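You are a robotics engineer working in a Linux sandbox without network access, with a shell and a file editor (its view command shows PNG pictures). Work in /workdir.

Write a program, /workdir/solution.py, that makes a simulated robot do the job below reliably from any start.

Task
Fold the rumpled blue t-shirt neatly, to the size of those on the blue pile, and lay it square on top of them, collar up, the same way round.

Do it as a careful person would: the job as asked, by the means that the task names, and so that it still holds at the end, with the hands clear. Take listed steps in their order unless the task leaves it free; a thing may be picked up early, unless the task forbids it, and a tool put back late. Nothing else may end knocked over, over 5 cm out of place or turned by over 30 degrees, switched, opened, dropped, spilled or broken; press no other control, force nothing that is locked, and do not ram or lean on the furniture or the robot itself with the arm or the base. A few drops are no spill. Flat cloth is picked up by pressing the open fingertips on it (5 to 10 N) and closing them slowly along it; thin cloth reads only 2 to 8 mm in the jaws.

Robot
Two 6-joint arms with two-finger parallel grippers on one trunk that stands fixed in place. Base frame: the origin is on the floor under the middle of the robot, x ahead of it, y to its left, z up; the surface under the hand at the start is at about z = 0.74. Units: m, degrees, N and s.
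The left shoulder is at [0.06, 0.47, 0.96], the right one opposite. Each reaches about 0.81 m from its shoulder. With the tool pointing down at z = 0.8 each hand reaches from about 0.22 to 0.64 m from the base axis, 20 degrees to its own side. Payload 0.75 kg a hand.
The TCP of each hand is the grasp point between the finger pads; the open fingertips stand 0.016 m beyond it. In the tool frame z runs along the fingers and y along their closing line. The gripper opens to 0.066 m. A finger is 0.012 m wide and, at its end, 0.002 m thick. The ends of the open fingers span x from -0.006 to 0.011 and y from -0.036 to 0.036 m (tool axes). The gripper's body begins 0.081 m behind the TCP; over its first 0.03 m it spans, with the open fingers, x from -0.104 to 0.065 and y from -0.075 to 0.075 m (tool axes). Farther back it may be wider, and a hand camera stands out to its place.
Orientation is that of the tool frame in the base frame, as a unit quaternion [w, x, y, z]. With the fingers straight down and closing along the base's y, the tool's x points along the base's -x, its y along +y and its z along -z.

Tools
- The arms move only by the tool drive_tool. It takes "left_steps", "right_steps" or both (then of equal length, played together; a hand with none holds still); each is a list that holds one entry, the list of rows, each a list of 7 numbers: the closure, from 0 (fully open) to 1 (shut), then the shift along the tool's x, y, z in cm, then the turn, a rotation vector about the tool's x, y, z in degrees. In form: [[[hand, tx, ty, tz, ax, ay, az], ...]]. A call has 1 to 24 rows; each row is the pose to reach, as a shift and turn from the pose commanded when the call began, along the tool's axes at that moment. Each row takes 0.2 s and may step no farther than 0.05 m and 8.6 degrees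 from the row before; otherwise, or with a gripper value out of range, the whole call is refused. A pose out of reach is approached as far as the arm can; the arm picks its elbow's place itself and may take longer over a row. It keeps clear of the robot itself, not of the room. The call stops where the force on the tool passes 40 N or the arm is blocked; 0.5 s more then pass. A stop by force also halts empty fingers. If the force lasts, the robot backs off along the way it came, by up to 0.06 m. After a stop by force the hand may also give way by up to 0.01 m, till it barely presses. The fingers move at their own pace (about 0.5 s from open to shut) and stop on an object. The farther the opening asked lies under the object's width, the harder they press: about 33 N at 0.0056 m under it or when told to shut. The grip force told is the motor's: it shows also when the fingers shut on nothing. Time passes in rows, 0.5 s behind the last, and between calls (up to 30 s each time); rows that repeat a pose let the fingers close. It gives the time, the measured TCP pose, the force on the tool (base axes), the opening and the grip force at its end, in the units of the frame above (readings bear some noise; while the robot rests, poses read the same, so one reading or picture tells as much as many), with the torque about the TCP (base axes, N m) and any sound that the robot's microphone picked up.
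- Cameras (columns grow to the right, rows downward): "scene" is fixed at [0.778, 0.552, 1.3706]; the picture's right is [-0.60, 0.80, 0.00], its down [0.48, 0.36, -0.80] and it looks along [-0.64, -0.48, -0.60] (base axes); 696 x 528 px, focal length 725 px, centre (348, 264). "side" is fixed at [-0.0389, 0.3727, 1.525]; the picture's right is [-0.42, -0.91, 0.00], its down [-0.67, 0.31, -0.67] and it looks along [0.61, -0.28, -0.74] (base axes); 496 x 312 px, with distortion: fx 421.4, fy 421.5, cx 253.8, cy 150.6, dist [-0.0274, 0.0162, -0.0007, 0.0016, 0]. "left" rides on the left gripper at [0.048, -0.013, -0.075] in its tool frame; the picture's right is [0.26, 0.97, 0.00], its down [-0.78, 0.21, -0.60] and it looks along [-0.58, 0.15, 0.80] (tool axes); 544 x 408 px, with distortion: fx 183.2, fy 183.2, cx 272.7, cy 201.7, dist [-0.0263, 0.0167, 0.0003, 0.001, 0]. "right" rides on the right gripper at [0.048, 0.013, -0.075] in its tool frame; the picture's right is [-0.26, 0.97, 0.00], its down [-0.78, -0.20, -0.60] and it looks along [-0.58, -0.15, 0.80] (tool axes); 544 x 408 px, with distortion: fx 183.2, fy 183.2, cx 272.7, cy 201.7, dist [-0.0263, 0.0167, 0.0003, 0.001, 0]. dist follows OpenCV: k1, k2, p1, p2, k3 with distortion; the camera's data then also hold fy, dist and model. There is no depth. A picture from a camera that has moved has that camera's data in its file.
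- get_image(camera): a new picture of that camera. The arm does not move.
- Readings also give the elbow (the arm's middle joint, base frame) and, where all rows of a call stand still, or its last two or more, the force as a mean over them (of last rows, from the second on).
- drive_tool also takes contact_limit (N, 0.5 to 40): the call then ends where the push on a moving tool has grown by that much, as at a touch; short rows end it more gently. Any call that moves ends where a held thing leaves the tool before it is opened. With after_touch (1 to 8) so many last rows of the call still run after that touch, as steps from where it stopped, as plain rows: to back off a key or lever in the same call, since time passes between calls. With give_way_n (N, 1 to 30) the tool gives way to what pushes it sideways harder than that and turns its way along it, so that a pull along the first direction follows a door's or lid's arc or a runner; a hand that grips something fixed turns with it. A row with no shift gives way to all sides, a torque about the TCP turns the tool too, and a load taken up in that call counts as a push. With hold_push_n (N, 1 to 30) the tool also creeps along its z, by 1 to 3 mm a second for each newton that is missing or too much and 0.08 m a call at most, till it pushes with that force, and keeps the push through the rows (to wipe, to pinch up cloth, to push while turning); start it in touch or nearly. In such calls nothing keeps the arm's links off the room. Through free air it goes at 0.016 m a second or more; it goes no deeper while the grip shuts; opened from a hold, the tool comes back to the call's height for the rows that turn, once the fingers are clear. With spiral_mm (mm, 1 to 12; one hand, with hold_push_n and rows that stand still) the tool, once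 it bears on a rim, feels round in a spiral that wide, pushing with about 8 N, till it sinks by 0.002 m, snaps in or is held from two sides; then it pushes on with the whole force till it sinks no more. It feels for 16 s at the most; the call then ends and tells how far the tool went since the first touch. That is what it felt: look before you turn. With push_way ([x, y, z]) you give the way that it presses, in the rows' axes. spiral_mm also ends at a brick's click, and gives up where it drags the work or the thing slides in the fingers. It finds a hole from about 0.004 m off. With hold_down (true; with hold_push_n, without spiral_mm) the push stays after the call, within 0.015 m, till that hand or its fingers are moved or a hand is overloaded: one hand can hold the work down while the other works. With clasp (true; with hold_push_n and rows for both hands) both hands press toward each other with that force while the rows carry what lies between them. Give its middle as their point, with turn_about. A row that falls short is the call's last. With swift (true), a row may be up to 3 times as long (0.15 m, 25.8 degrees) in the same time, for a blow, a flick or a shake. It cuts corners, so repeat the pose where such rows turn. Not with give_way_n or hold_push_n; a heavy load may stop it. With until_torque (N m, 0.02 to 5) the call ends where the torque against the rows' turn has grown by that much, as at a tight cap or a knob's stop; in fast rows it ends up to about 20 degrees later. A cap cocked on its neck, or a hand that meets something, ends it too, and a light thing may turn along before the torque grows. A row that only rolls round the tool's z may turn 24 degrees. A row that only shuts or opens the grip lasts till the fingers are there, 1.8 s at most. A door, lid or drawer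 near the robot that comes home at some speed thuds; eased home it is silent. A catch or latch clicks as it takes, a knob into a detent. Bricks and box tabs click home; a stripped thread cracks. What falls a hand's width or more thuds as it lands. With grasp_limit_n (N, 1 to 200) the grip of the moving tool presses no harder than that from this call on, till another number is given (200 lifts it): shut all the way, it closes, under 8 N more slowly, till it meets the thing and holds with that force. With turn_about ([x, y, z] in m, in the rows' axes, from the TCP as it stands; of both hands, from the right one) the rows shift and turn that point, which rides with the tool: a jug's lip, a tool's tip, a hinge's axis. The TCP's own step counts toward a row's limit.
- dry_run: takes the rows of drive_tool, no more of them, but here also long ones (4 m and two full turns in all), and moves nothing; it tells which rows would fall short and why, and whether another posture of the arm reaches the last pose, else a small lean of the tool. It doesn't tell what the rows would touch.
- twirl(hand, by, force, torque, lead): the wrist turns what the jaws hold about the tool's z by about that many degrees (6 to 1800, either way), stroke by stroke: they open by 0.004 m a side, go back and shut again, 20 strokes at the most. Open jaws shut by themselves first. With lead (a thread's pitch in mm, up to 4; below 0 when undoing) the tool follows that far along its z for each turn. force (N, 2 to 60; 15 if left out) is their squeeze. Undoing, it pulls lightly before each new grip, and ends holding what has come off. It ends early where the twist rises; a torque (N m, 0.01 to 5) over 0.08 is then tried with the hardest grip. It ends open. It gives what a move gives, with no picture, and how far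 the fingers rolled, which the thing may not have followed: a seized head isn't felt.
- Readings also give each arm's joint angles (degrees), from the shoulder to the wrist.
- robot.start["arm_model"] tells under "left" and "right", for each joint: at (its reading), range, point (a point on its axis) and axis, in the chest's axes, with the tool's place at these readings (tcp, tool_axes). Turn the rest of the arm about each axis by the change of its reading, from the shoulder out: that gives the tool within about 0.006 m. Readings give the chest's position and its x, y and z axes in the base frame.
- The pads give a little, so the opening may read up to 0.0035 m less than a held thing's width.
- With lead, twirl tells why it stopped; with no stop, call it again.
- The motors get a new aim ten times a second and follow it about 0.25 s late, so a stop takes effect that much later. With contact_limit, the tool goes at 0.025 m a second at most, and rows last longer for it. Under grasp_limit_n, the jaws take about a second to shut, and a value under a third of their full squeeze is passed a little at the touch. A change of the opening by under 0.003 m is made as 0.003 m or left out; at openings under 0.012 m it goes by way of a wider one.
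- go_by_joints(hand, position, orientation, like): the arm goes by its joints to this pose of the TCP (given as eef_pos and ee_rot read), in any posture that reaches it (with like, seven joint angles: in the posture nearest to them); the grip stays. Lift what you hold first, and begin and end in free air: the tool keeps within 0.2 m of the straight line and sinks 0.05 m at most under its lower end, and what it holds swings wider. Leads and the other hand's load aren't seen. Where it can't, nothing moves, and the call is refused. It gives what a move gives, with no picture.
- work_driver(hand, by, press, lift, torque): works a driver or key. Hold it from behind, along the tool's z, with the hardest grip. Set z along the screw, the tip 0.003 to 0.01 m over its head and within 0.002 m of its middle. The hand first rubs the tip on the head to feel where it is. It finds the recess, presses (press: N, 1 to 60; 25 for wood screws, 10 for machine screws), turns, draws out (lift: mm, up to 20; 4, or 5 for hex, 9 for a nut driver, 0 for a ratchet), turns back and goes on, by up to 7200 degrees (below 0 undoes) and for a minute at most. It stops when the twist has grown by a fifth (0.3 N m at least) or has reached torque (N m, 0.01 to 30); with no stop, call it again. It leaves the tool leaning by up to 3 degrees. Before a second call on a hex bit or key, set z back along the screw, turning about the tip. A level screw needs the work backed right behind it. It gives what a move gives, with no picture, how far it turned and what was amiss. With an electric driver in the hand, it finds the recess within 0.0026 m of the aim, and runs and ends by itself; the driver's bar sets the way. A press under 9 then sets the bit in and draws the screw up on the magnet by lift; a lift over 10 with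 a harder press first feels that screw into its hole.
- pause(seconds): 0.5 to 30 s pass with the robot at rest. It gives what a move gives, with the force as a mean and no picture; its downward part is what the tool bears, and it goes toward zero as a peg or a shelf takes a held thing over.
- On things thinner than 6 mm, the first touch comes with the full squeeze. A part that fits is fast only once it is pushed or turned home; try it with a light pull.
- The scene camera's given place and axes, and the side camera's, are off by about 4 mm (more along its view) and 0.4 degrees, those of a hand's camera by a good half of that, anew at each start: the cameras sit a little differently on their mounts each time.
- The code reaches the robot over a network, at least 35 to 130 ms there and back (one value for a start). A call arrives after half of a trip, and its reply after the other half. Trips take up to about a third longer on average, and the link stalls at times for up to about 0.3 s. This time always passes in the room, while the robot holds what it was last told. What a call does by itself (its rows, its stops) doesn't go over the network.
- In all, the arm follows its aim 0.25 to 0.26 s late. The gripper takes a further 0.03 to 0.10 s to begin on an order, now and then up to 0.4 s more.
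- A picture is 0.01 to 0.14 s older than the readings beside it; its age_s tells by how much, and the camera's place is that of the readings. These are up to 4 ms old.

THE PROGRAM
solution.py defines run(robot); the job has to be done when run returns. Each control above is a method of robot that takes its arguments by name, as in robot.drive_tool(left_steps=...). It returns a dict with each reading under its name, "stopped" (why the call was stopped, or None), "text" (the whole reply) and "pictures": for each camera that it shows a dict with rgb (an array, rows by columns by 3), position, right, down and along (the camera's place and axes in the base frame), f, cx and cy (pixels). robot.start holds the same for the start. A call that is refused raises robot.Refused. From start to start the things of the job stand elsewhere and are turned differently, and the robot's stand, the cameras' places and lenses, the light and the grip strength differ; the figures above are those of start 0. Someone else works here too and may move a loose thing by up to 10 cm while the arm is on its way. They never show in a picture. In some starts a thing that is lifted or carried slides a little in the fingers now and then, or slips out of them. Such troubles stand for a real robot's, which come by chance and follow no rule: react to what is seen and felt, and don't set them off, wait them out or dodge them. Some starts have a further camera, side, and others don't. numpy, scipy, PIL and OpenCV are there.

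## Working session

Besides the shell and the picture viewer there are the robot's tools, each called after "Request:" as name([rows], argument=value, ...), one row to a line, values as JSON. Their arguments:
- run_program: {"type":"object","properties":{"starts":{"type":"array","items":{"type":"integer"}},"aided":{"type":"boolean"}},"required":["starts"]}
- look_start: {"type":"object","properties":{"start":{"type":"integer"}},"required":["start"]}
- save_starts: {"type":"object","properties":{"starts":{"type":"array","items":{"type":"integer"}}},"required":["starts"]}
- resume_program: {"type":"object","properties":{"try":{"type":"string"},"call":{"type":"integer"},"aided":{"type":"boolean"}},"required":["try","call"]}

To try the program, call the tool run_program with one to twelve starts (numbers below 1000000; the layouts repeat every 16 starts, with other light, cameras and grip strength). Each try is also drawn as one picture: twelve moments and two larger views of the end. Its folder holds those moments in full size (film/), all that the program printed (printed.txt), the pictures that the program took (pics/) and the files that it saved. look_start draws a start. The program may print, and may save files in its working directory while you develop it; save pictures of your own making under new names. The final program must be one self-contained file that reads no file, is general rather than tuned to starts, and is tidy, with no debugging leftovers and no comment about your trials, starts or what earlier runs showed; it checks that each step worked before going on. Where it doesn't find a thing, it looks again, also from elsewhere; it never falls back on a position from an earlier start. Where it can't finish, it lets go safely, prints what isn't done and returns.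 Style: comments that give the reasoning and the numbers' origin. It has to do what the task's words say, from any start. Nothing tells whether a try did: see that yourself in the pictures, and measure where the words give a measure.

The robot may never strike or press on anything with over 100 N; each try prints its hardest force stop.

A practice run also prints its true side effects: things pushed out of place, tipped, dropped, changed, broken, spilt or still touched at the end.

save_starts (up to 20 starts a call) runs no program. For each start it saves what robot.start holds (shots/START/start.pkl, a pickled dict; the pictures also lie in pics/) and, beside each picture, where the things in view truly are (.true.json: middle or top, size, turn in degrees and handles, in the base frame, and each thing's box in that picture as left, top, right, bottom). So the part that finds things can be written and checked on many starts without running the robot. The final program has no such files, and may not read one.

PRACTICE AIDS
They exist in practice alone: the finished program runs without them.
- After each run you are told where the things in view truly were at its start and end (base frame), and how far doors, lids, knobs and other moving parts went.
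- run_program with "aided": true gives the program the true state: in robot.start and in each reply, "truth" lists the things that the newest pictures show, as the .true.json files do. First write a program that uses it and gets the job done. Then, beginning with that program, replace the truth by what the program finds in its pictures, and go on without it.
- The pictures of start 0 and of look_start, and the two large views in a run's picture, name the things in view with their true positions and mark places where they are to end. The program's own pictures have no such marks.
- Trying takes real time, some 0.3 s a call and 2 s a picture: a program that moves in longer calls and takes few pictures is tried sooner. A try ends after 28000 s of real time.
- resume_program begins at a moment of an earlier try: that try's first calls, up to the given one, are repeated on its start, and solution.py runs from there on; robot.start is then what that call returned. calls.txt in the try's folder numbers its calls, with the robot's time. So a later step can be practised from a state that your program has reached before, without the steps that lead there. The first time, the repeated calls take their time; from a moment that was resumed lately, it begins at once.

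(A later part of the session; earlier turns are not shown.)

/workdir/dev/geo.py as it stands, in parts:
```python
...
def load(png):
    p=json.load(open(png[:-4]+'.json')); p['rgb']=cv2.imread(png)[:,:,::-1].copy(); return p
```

View /workdir/dev/v.png

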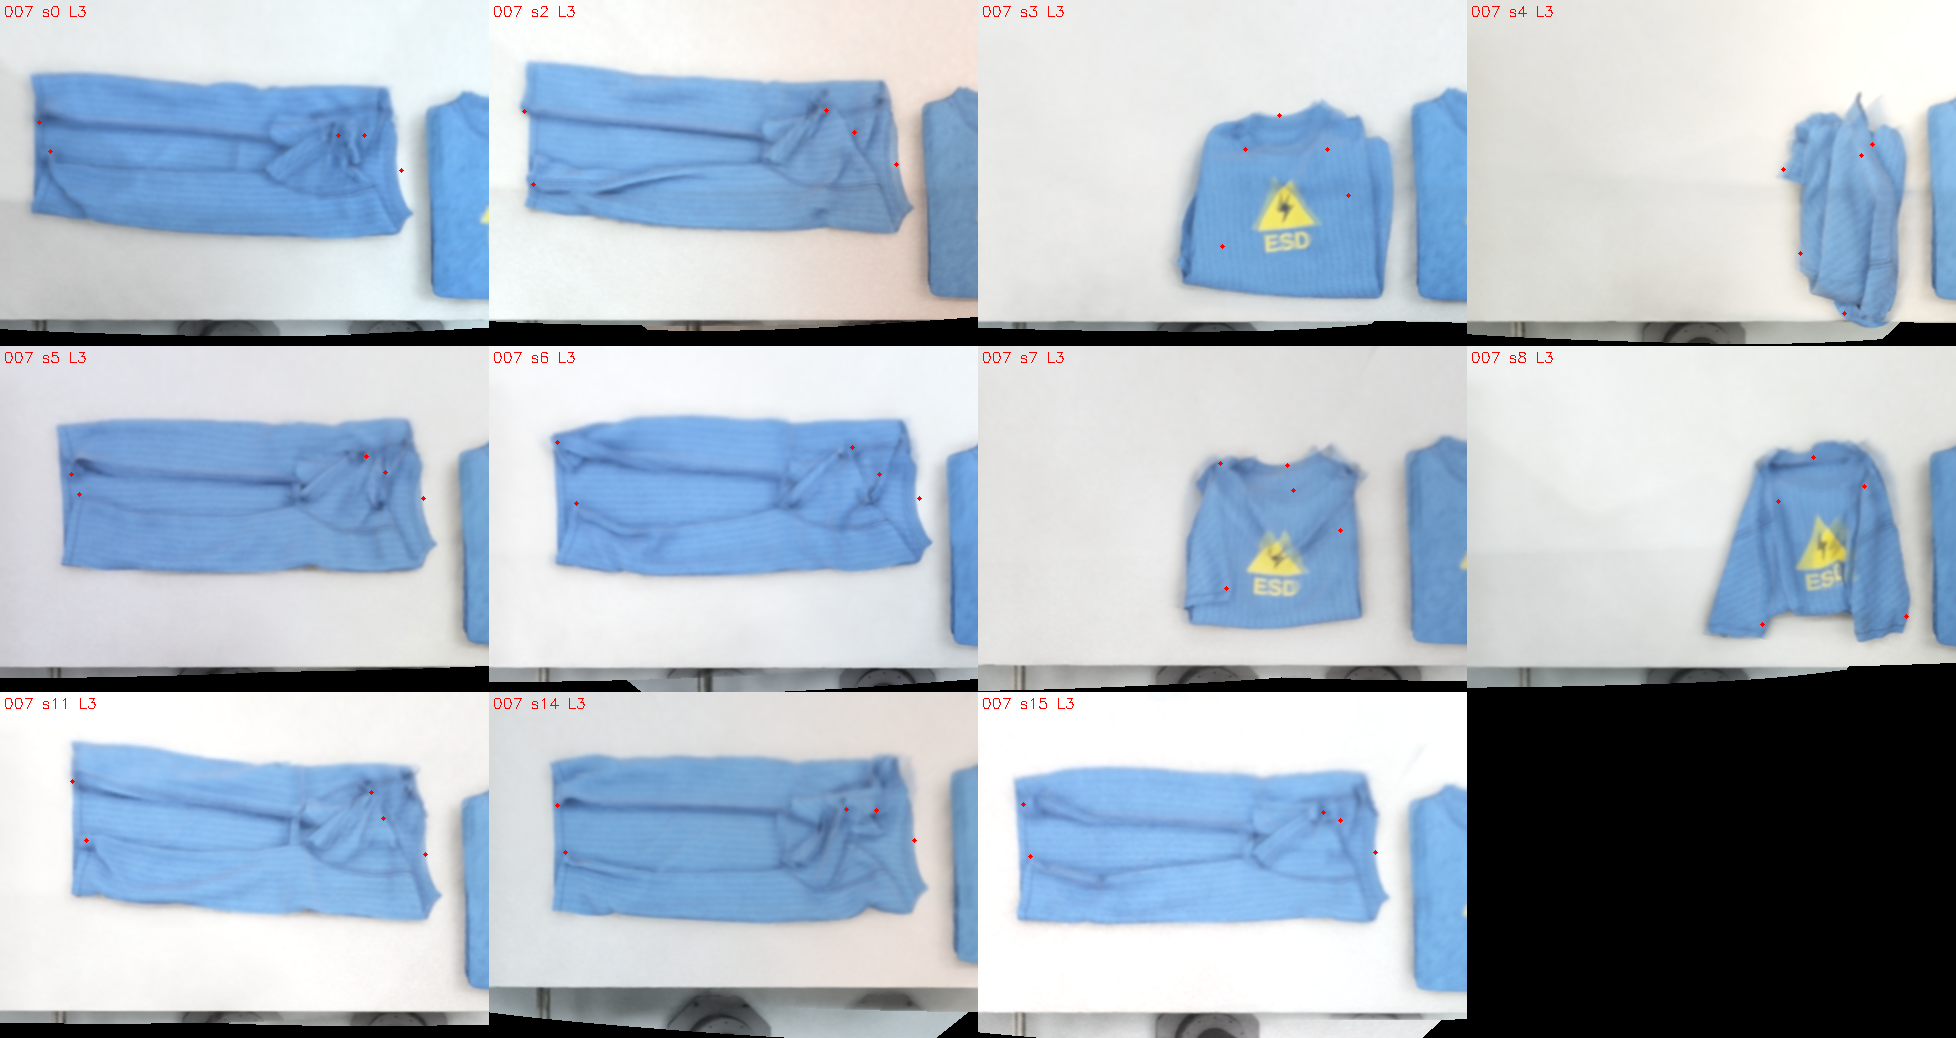

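View /workdir/dev/v2.png

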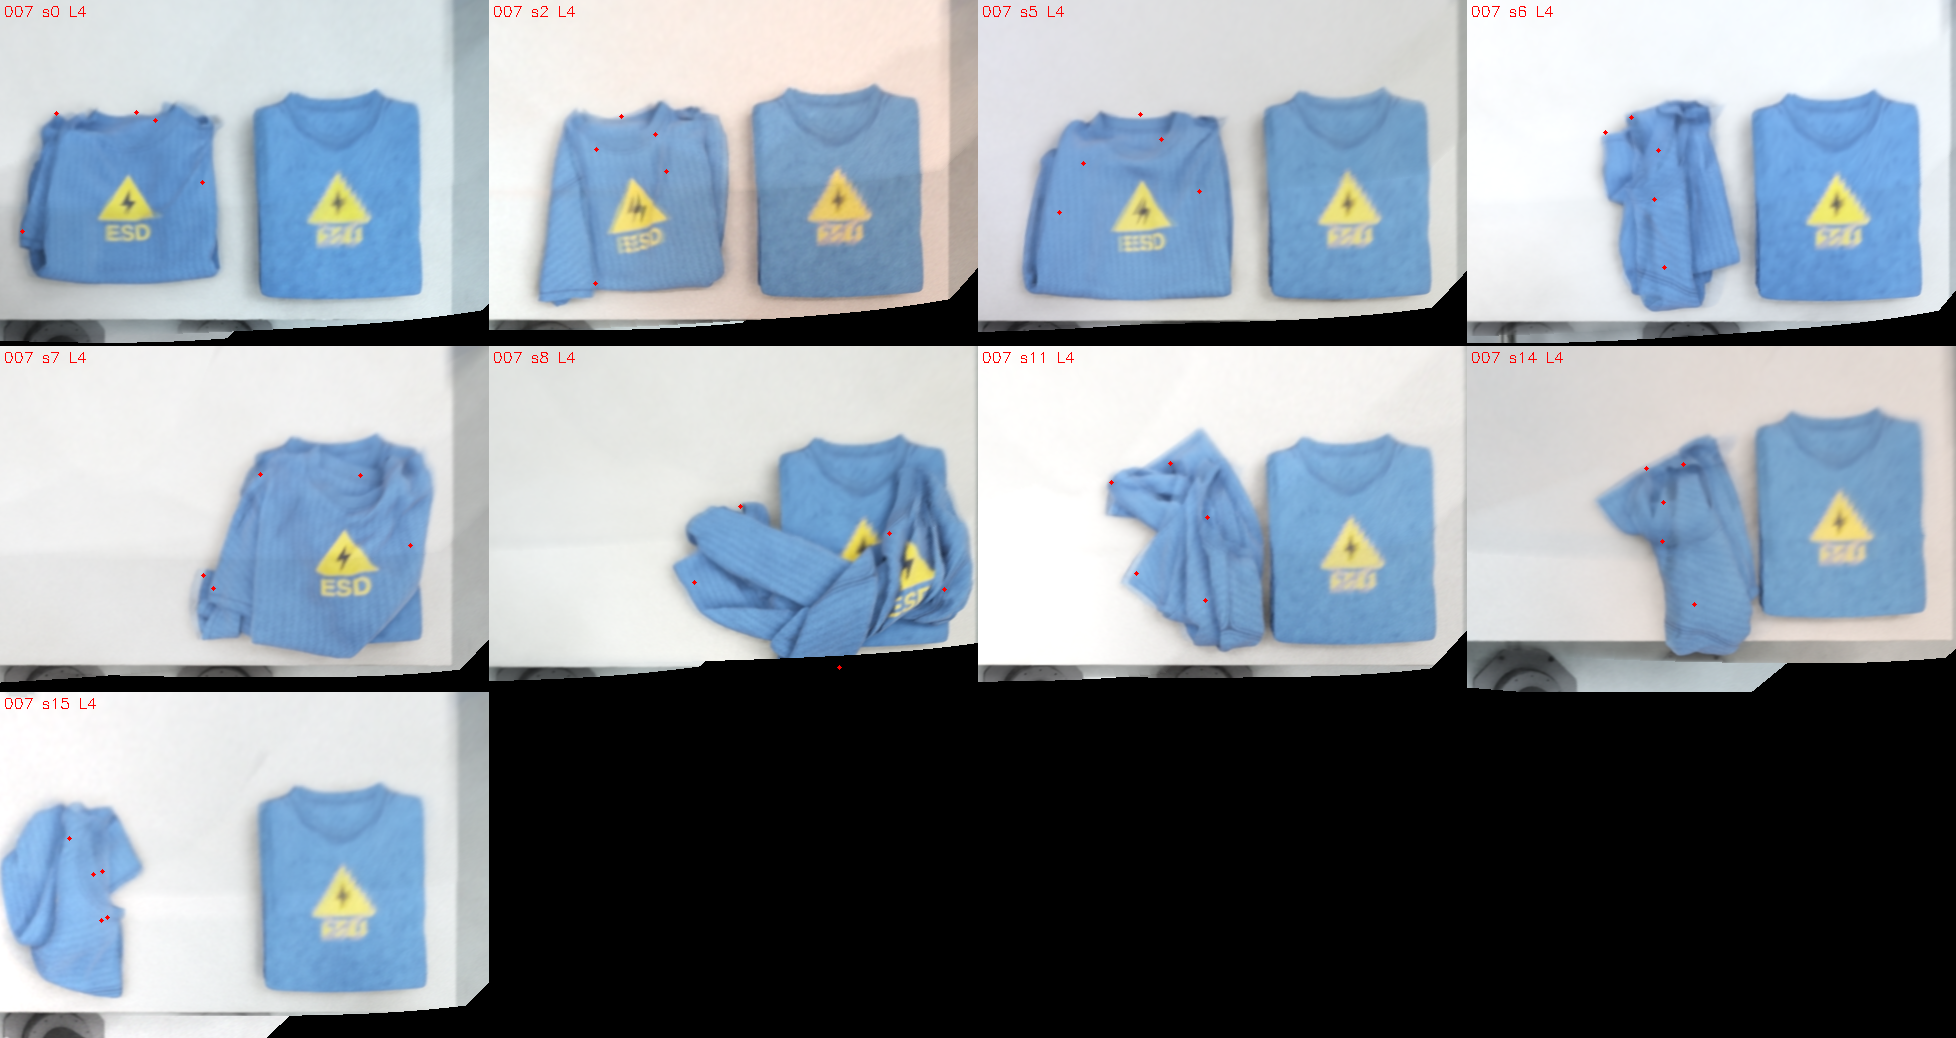

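```bash
cd /workdir; for s in 4 6 15; do echo == $s; sed -n '/^strip/,$p' runs/007_start$s/dbg.txt | cut -c1-200 | head -42; done
```

```text
== 4
strip -91.23302641509834 0.26628819465652526 0.6565184434077721 [0.53541627 0.48296117] {'right': (np.float64(0.6209949323290012), np.float64(0.10037850180143101)), 'left': (np.float64(0.6407354829380
   !! reach left [ 0.446 -0.156  0.725] -0.3
   pinch {'left': ([0.446, -0.156, 0.74], 43), 'right': ([0.622, -0.14, 0.74], 19)}
   !! slack over left [ 0.446 -0.156  0.78 ] -0.5
[61 over t=87.9 real=1289] 
    l [ 0.444 -0.149  0.777] off [-2.  7. -3.] F[-9. 20.  5.] w0.0499 
    r [ 0.616 -0.137  0.788] off [-6.  3.  8.] F[5. 2. 4.] w0.0499 
   !! slack down left [ 0.447 -0.158  0.77 ] -3.0
[62 down t=88.9 real=1294] 
    l [ 0.444 -0.152  0.767] off [-4. 11. 18.] F[-10.  19.   6.] w0.0499 row 2 (row 2: joint 2 at its end (1 is at the shoulder); short by 0.011 m and 0.
    r [ 0.616 -0.14   0.754] off [-13.   3.  16.] F[-16.  -9.   3.] w0.0499 
   again
   !! slack down* left [ 0.448 -0.163  0.749] -2.4
[63 down* t=89.8 real=1306] 
    l [ 0.444 -0.152  0.767] off [-5. 11. 17.] F[-10.  19.   5.] w0.0499 row 1 (row 1: joint 2 at its end (1 is at the shoulder); short by 0.021 m and 0.
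    r [ 0.628 -0.141  0.741] off [-0.  2.  3.] F[-16.  -8.   5.] w0.0499 
   pic 65 ('left', 'right') [[0.502, 0.456, 0.774], [0.574, 0.478, 0.764], [0.587, -0.076, 0.775], [0.396, -0.074, 0.764]] [0.539, -0.15, 0.742] 0.49 0.782 {}
   !! slack shut left [ 0.444 -0.152  0.767] -0.2
[66 shut t=90.9 real=1322] 
    l [ 0.444 -0.154  0.768] off [ 0. -2.  2.] F[ 0. -1.  3.] w0.0499 row 2 (row 2: joint 2 at its end (1 is at the shoulder); short by 0.0 m and 0.0 
    r [ 0.63  -0.14   0.741] off [ 2.  1. -0.] F[-8. -5.  6.] w0.0499 
[67 move t=95.1 real=1381] 
    l [ 0.356 -0.033  1.394] off [  3.  -9. -12.] F[ 4. -4.  0.] w0.0 
    r [ 0.534 -0.05   1.383] off [  6.   6. -23.] F[ 3.  2. -3.] w0.0024 
[68 move t=99.0 real=1424] 
    l [0.52  0.093 1.418] off [-6.  5. 12.] F[-6.  4. -4.] w0.0 
    r [ 0.533 -0.083  1.39 ] off [  6.   6. -16.] F[6. 5. 0.] w0.0024 
   pic 70 ('side', 'scene') [[0.506, 0.048, 0.742], [0.527, -0.092, 0.747], [0.447, -0.048, 1.176], [0.477, -0.067, 0.983]] [0.49, -0.084, 1.364] 0.07 1.42 {}
[71 move t=104.2 real=1497] 
    l [0.235 0.092 1.103] off [ 0.  4. 14.] F[ 1. -1.  4.] w0.0 
    r [ 0.234 -0.095  1.1  ] off [-1. -6. 10.] F[2. 1. 3.] w0.0022 
   pic 75 ('side', 'scene', 'left', 'right') [[0.506, 0.049, 0.742], [0.529, -0.088, 0.741], [0.224, -0.003, 0.841], [0.259, -0.048, 0.741]] [0.213, -0.08, 1.057] 0.18 1.13 {}
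[76 move t=108.8 real=1583] 
    l [0.595 0.089 0.784] off [-4.  0.  9.] F[-18.  13.   1.] w0.0 
    r [ 0.595 -0.092  0.782] off [-4. -4.  7.] F[-15. -10.   2.] w0.0022 
half: fold 0.26982890914436103 hem 0.5363473525521332 upper 0.3293467642257658 yc -0.00016193067578634812
[77 release t=110.3 real=1602] 
    l [0.612 0.092 0.841] off [ -7.   4. -24.] F[-3.  1. -5.] w0.026 
    r [ 0.612 -0.095  0.84 ] off [ -7.  -7. -25.] F[-1.  0. -6.] w0.0264 
[78 look t=114.0 real=1616] 
    l [0.36  0.33  1.126] off [ 0. -0. -4.] F[ 0. -1. -6.] w0.0 
    r [ 0.361 -0.142  1.09 ] off [  1.  -2. -10.] F[ 1.  2. -5.] w0.0 
== 6
strip -89.75363369389132 0.26418109828460545 0.6495037594325521 [0.53875993 0.48183983] {'right': (np.float64(0.6062350735297992), np.float64(0.08745962061390064)), 'left': (np.float64(0.6415037594325
   !! reach left [ 0.465 -0.16   0.725] -2.1
   pinch {'left': ([0.465, -0.16, 0.74], 47), 'right': ([0.629, -0.124, 0.74], 23)}
   !! slack over left [ 0.465 -0.16   0.78 ] -3.0
[57 over t=87.5 real=1127] 
    l [ 0.461 -0.153  0.779] off [-3.  7. -1.] F[-3.  6.  3.] w0.0505 
    r [ 0.626 -0.119  0.796] off [-2.  5. 16.] F[-2. -2.  3.] w0.0498 
   !! slack down left [ 0.468 -0.167  0.747] -4.3
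[58 down t=88.4 real=1128] 
    l [ 0.462 -0.154  0.779] off [-6. 13. 32.] F[-1.  4.  3.] w0.0505 row 1 (row 1: joint 2 at its end (1 is at the shoulder); short by 0.013 m and 0.
    r [ 0.627 -0.119  0.782] off [-4. 11. 52.] F[4. 3. 3.] w0.0498 
   again
   !! slack down* left [ 0.468 -0.167  0.747] -4.3
[59 down* t=89.3 real=1134] 
    l [ 0.461 -0.153  0.774] off [-7. 14. 27.] F[-3.  7.  3.] w0.0505 row 1 (row 1: joint 2 at its end (1 is at the shoulder); short by 0.017 m and 0.
    r [ 0.627 -0.125  0.751] off [-4.  5. 21.] F[-10.  -7.   3.] w0.0498 
   pic 61 ('left', 'right') [[0.527, 0.447, 0.758], [0.633, 0.48, 0.773], [0.578, -0.079, 0.753], [0.625, -0.032, 0.775]] [0.536, -0.149, 0.742] 0.48 0.783 {}
   !! slack shut left [ 0.461 -0.153  0.774] -0.4
[62 shut t=90.6 real=1152] 
    l [ 0.461 -0.154  0.775] off [ 0. -1.  0.] F[ 0. -1.  3.] w0.0505 row 2 (row 2: joint 2 at its end (1 is at the shoulder); short by 0.0 m and 0.0 
    r [ 0.629 -0.124  0.747] off [ 2.  0. -4.] F[-9. -6.  4.] w0.0499 
[63 move t=94.9 real=1222] 
    l [ 0.358 -0.037  1.39 ] off [  1. -12.  -9.] F[ 2. -1. -2.] w0.0 
    r [ 0.531 -0.05   1.385] off [  9.   4. -14.] F[-2. -2. -7.] w0.0029 
[64 move t=98.9 real=1267] 
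    l [0.513 0.089 1.413] off [-6.  1. 14.] F[-5.  3. -3.] w0.0 
    r [ 0.53  -0.073  1.386] off [ 11.   7. -13.] F[5. 4. 0.] w0.0029 
   pic 66 ('side', 'scene') [[0.573, 0.067, 0.742], [0.609, 0.022, 0.772], [0.507, -0.045, 1.25], [0.504, -0.078, 0.937]] [0.493, -0.053, 1.321] 0.07 1.394 {}
[67 move t=104.5 real=1333] 
    l [0.234 0.088 1.105] off [-0.  0. 16.] F[ 1. -0.  3.] w0.0 
    r [ 0.234 -0.083  1.103] off [-1. -3. 14.] F[1. 2. 3.] w0.0025 
   pic 71 ('side', 'scene', 'left', 'right') [[0.57, 0.058, 0.742], [0.597, 0.013, 0.747], [0.218, -0.037, 0.94], [0.334, -0.044, 0.741]] [0.219, -0.045, 1.033] 0.2 1.114 {}
[72 move t=109.3 real=1409] 
    l [0.595 0.087 0.788] off [-4. -1. 13.] F[-16.  11.   2.] w0.0 
    r [ 0.597 -0.08   0.79 ] off [-2. -0. 15.] F[-10.  -6.   3.] w0.0027 
half: fold 0.26963941542893727 hem 0.5291431748614893 upper 0.3293656570486234 yc 0.0041310957641289
[73 release t=111.0 real=1436] 
    l [0.614 0.09  0.853] off [ -5.   2. -12.] F[ 19. -14.  -1.] w0.026 
    r [ 0.616 -0.085  0.844] off [ -3.  -5. -21.] F[ 2.  2. -5.] w0.0267 
[74 look t=114.7 real=1456] 
    l [0.362 0.327 1.13 ] off [ 2. -3. -0.] F[ 0.  0. -6.] w0.0 
    r [ 0.363 -0.139  1.095] off [ 3.  1. -5.] F[-1.  0. -7.] w0.0 
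== 15
strip -90.11477237824097 0.2576329123982692 0.639616109360126 [0.53223754 0.52743663] {'right': (np.float64(0.5972315719010821), np.float64(0.10666524381732748)), 'left': (np.float64(0.615660210861305
   pinch {'left': ([0.421, -0.088, 0.74], 24), 'right': ([0.638, -0.07, 0.74], 39)}
[57 over t=85.0 real=1121] 
    l [ 0.418 -0.081  0.777] off [-3.  7. -3.] F[-10.  16.   2.] w0.05 
    r [ 0.632 -0.074  0.791] off [-6. -4. 11.] F[-0. -2.  4.] w0.05 
[58 down t=85.8 real=1125] 
    l [ 0.42  -0.084  0.767] off [-4. 11. 19.] F[-9. 16.  3.] w0.05 
    r [ 0.63  -0.075  0.784] off [-13.  -9.  49.] F[-10.  -8.   4.] w0.05 row 1 (row 1: the arm would meet the other arm; short by 0.012 m and 0.0 degrees
   again
[59 down* t=86.6 real=1132] 
    l [ 0.423 -0.09   0.759] off [-1.  5. 10.] F[-9. 14.  4.] w0.05 
    r [ 0.631 -0.074  0.78 ] off [-12.  -8.  45.] F[-14. -11.   4.] w0.05 row 1 (row 1: the arm would meet the other arm; short by 0.021 m and 0.0 degrees
   pic 61 ('left', 'right') [[0.515, 0.509, 0.752], [0.605, 0.52, 0.77], [0.577, -0.031, 0.751], [0.592, -0.001, 0.778]] [0.521, -0.092, 0.742] 0.48 0.785 {}
[62 shut t=91.2 real=1198] 
    l [ 0.427 -0.093  0.749] off [  4.  -3. -10.] F[-2.  6. 10.] w0.0028 
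    r [ 0.639 -0.068  0.749] off [  8.   7. -31.] F[-14. -11.  11.] w0.0 
[63 move t=95.4 real=1261] 
    l [ 0.335 -0.029  1.354] off [  2.  -8. -27.] F[ 3. -6.  0.] w0.0024 
    r [ 0.561 -0.054  1.362] off [ 14.   4. -20.] F[6. 5. 3.] w0.0 
[64 move t=99.3 real=1309] 
    l [0.509 0.158 1.37 ] off [ -2.  -1. -11.] F[ 7. -7. 10.] w0.0024 
    r [ 0.528 -0.053  1.365] off [ 17.   5. -17.] F[15. 14. 14.] w0.0 
   pic 66 ('side', 'scene') [[0.546, 0.179, 0.742], [0.483, 0.134, 0.743], [0.499, 0.109, 0.873], [0.572, 0.135, 1.176]] [0.532, 0.13, 1.25] 0.08 1.365 {}
[67 move t=104.8 real=1379] 
    l [0.236 0.16  1.077] off [-1.  1. -5.] F[ 2. -4.  3.] w0.0021 
    r [ 0.243 -0.057  1.09 ] off [7. 1. 8.] F[1. 0. 4.] w0.0 
   pic 71 ('side', 'scene', 'left', 'right') [[0.546, 0.179, 0.741], [0.483, 0.134, 0.742], [0.409, 0.114, 0.741], [0.263, 0.135, 0.877]] [0.223, 0.14, 0.975] 0.2 1.096 {}
[72 move t=109.7 real=1468] 
    l [0.586 0.157 0.773] off [-8. -2. -2.] F[-16.  10.   3.] w0.0024 
    r [ 0.597 -0.052  0.777] off [3. 6. 2.] F[-18. -14.   3.] w0.0 
half: fold 0.27192045454975183 hem 0.5215365639098778 upper 0.3218297820210676 yc 0.050158251028500106
[73 release t=111.4 real=1502] 
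    l [0.605 0.163 0.833] off [ -9.   4. -32.] F[ 8. -5. -4.] w0.0262 
    r [ 0.613 -0.056  0.834] off [ -1.   2. -31.] F[12.  9. -4.] w0.0259 
[74 look t=115.0 real=1521] 
    l [0.361 0.331 1.117] off [  1.   1. -13.] F[ 2. -1. -5.] w0.0 
    r [ 0.369 -0.137  1.086] off [  9.   3. -14.] F[ 1.  0. -6.] w0.0 
   pic 76 ('left', 'right') [[0.546, 0.179, 0.741], [0.484, 0.137, 0.741], [0.408, 0.113, 0.741], [0.404, 0.123, 0.748]] [0.489, 0.122, 0.772] 0.18 0.82 {}
[77 look t=116.5 real=1526] 
    l [0.443 0.303 1.202] off [-7.  3.  2.] F[-10.   5.  -8.] w0.0 
    r [ 0.444 -0.146  1.189] off [-6. -6.  9.] F[-12. -10. -13.] w0.0 
   pic 79 ('left', 'right') [[0.546, 0.179, 0.741], [0.484, 0.137, 0.741], [0.408, 0.113, 0.741], [0.404, 0.123, 0.748]] [0.489, 0.122, 0.772] 0.18 0.82 {}
```

View /workdir/runs/007_start0/film.png

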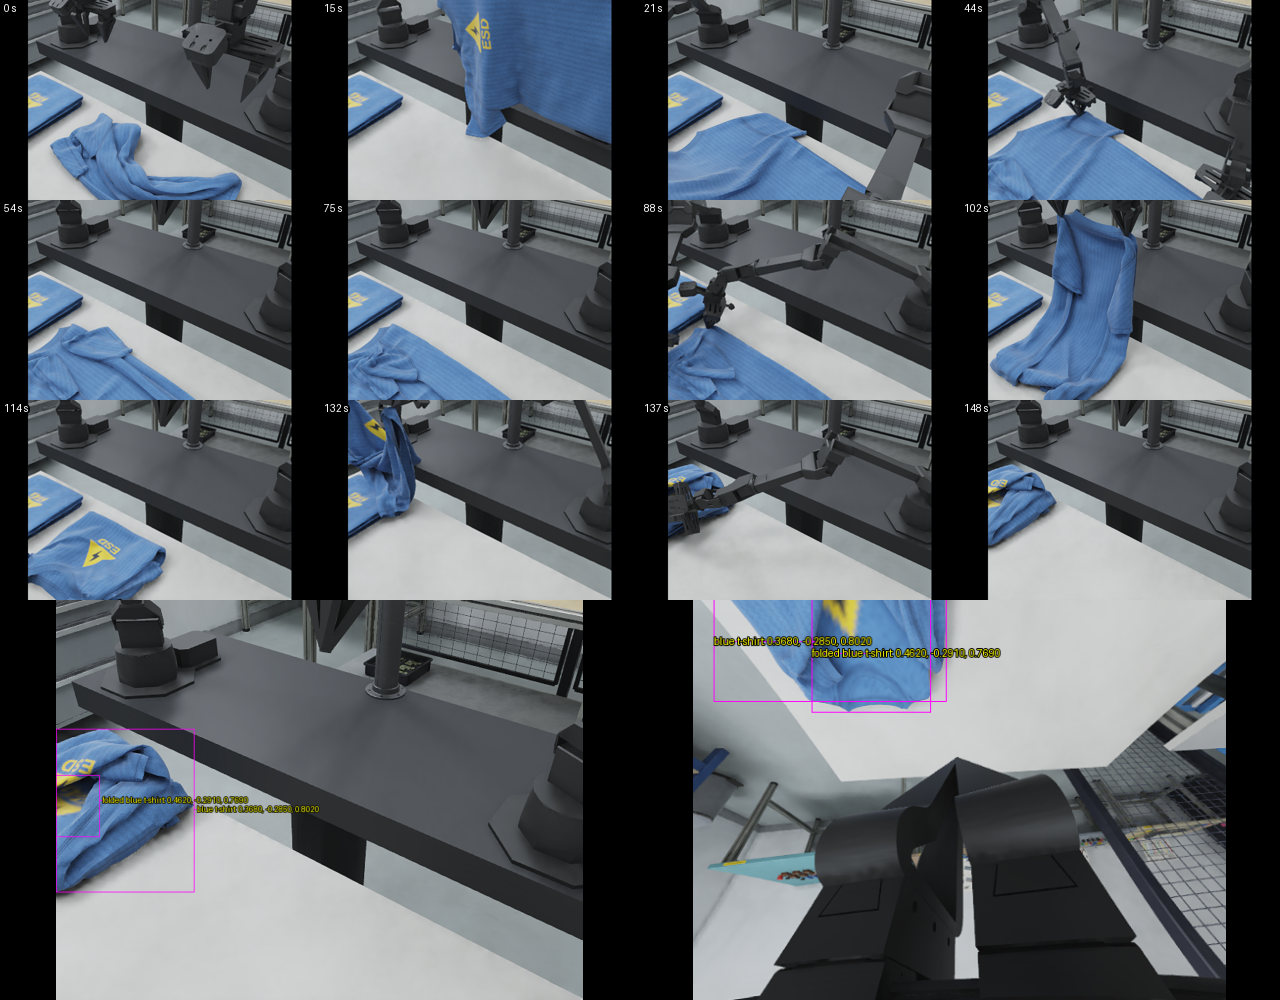

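```bash
cd /workdir; grep -h "^table" runs/007_start*/dbg.txt | sed 's/np.float64//g' | cut -c1-260; python - <<'E'
import pickle
s=pickle.load(open('/workdir/shots/2/start.pkl','rb'))
for j in s['arm_model']['right'].get('joints',[]): print(j)
print(s['arm_model']['right'].keys())
E
cat shots/2/pics/000_right.true.json | head -c 1800
```

```text
table {(0, -1): (0.2430979257701071), (0, 1): (0.9357954550987646), (1, -1): (-0.4988712825494362), (1, 1): (0.6957595665309576)} pile [ 0.45850561 -0.28484783] 1.3399889571462733 0.2739362135305242 0.35058162533631737
table {(0, -1): (0.24419816904305533), (0, 1): (0.9396672311890636), (1, -1): (-0.5582857046258783), (1, 1): (0.6380915281538916)} pile [ 0.46116572 -0.34422541] 0.5879285148052955 0.275404675410865 0.3524232416793317
table {(0, -1): (0.2863890050063815), (0, 1): (0.9818223726086927), (1, -1): (-0.5584500118165525), (1, 1): (0.6372258279138173)} pile [ 0.50303823 -0.34377222] 0.6928705074833569 0.27572779324389424 0.34853807769602174
table {(0, -1): (0.24192045454975183), (0, 1): (0.9336472858498268), (1, -1): (-0.506666264348546), (1, 1): (0.6858538580928193)} pile [ 0.456748   -0.29252059] 1.1494726591088542 0.2725928047976522 0.3480470619329496
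table {(0, -1): (0.24255648991075976), (0, 1): (0.9461531024573667), (1, -1): (-0.5123229165547141), (1, 1): (0.6934003263719136)} pile [ 0.46268935 -0.29833924] 1.382993794934726 0.275352409720333 0.3556369611585292
table {(0, -1): (0.2398404464955684), (0, 1): (0.942550419657612), (1, -1): (-0.5090667454738416), (1, 1): (0.6925536763321556)} pile [ 0.46239036 -0.29720833] 1.3908866716529555 0.27321512976253126 0.3561622189265975
table {(0, -1): (0.23982890914436103), (0, 1): (0.9383290762381463), (1, -1): (-0.5516984334836335), (1, 1): (0.6475285705491876)} pile [ 0.45881172 -0.34188827] 0.9537492709787144 0.27108827761397314 0.3563923280341233
table {(0, -1): (0.24063171543584733), (0, 1): (0.9377690601867661), (1, -1): (-0.5470474279401882), (1, 1): (0.6466922337310146)} pile [ 0.46019161 -0.33757242] 0.6415206119290735 0.26871333941252507 0.35433091324975113
table {(0, -1): (0.23963941542893727), (0, 1): (0.9361788486731368), (1, -1): (-0.5534398154554688), (1, 1): (0.6467472422568818)} pile [ 0.45704528 -0.33908182] 0.6740369981843876 0.2776485951101715 0.35245168929540704
table {(0, -1): (0.24431776559612245), (0, 1): (0.9391872199472115), (1, -1): (-0.498434114751591), (1, 1): (0.6966759941528565)} pile [ 0.46032318 -0.28643861] 1.3729568491652646 0.27077956146884763 0.35101274448186487
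table {(0, -1): (0.24040339421145498), (0, 1): (0.9383290672489987), (1, -1): (-0.5612639991450795), (1, 1): (0.6393933617293901)} pile [ 0.45825272 -0.34616426] 0.6425865065414134 0.27809952167208907 0.3541749549903058
table {(0, -1): (0.24110838320460232), (0, 1): (0.9379736358094951), (1, -1): (-0.5552987975546646), (1, 1): (0.641469918767008)} pile [ 0.45895366 -0.34272142] 0.8277619587627423 0.2726127101532111 0.35240076321590136
dict_keys(['at', 'range', 'point', 'axis', 'slides', 'tcp', 'tool_axes'])
{"time_s": 0.0, "things": [{"name": "blue t-shirt", "centre": [0.435, 0.129, 0.758], "corners": [[0.513, 0.439, 0.742], [0.288, 0.409, 0.751], [0.321, -0.084, 0.767], [0.519, -0.111, 0.756]], "top_z": 0.802, "own_corners": [[0.487, 0.457, 0.742], [0.513, 0.439, 0.742], [0.427, -0.11, 0.741], [0.485, -0.102, 0.761]], "lies_open": 0.31, "neck": [0.354, 0.089, 0.741], "box": [200, 12, 576, 220]}, {"name": "folded blue t-shirt", "centre": [0.462, -0.291, 0.769], "size": [0.286, 0.372, 0.02], "yaw": -89.0, "tilt": 0, "foot_top_z": [0.76, 0.779], "box": [-18, 80, 227, 271]}, {"name": "folded blue t-shirt", "centre": [0.48, -0.298, 0.749], "size": [0.286, 0.372, 0.02], "yaw": -91.0, "tilt": 0, "foot_top_z": [0.736, 0.762], "box": [138, 96, 225, 247]}]}
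```

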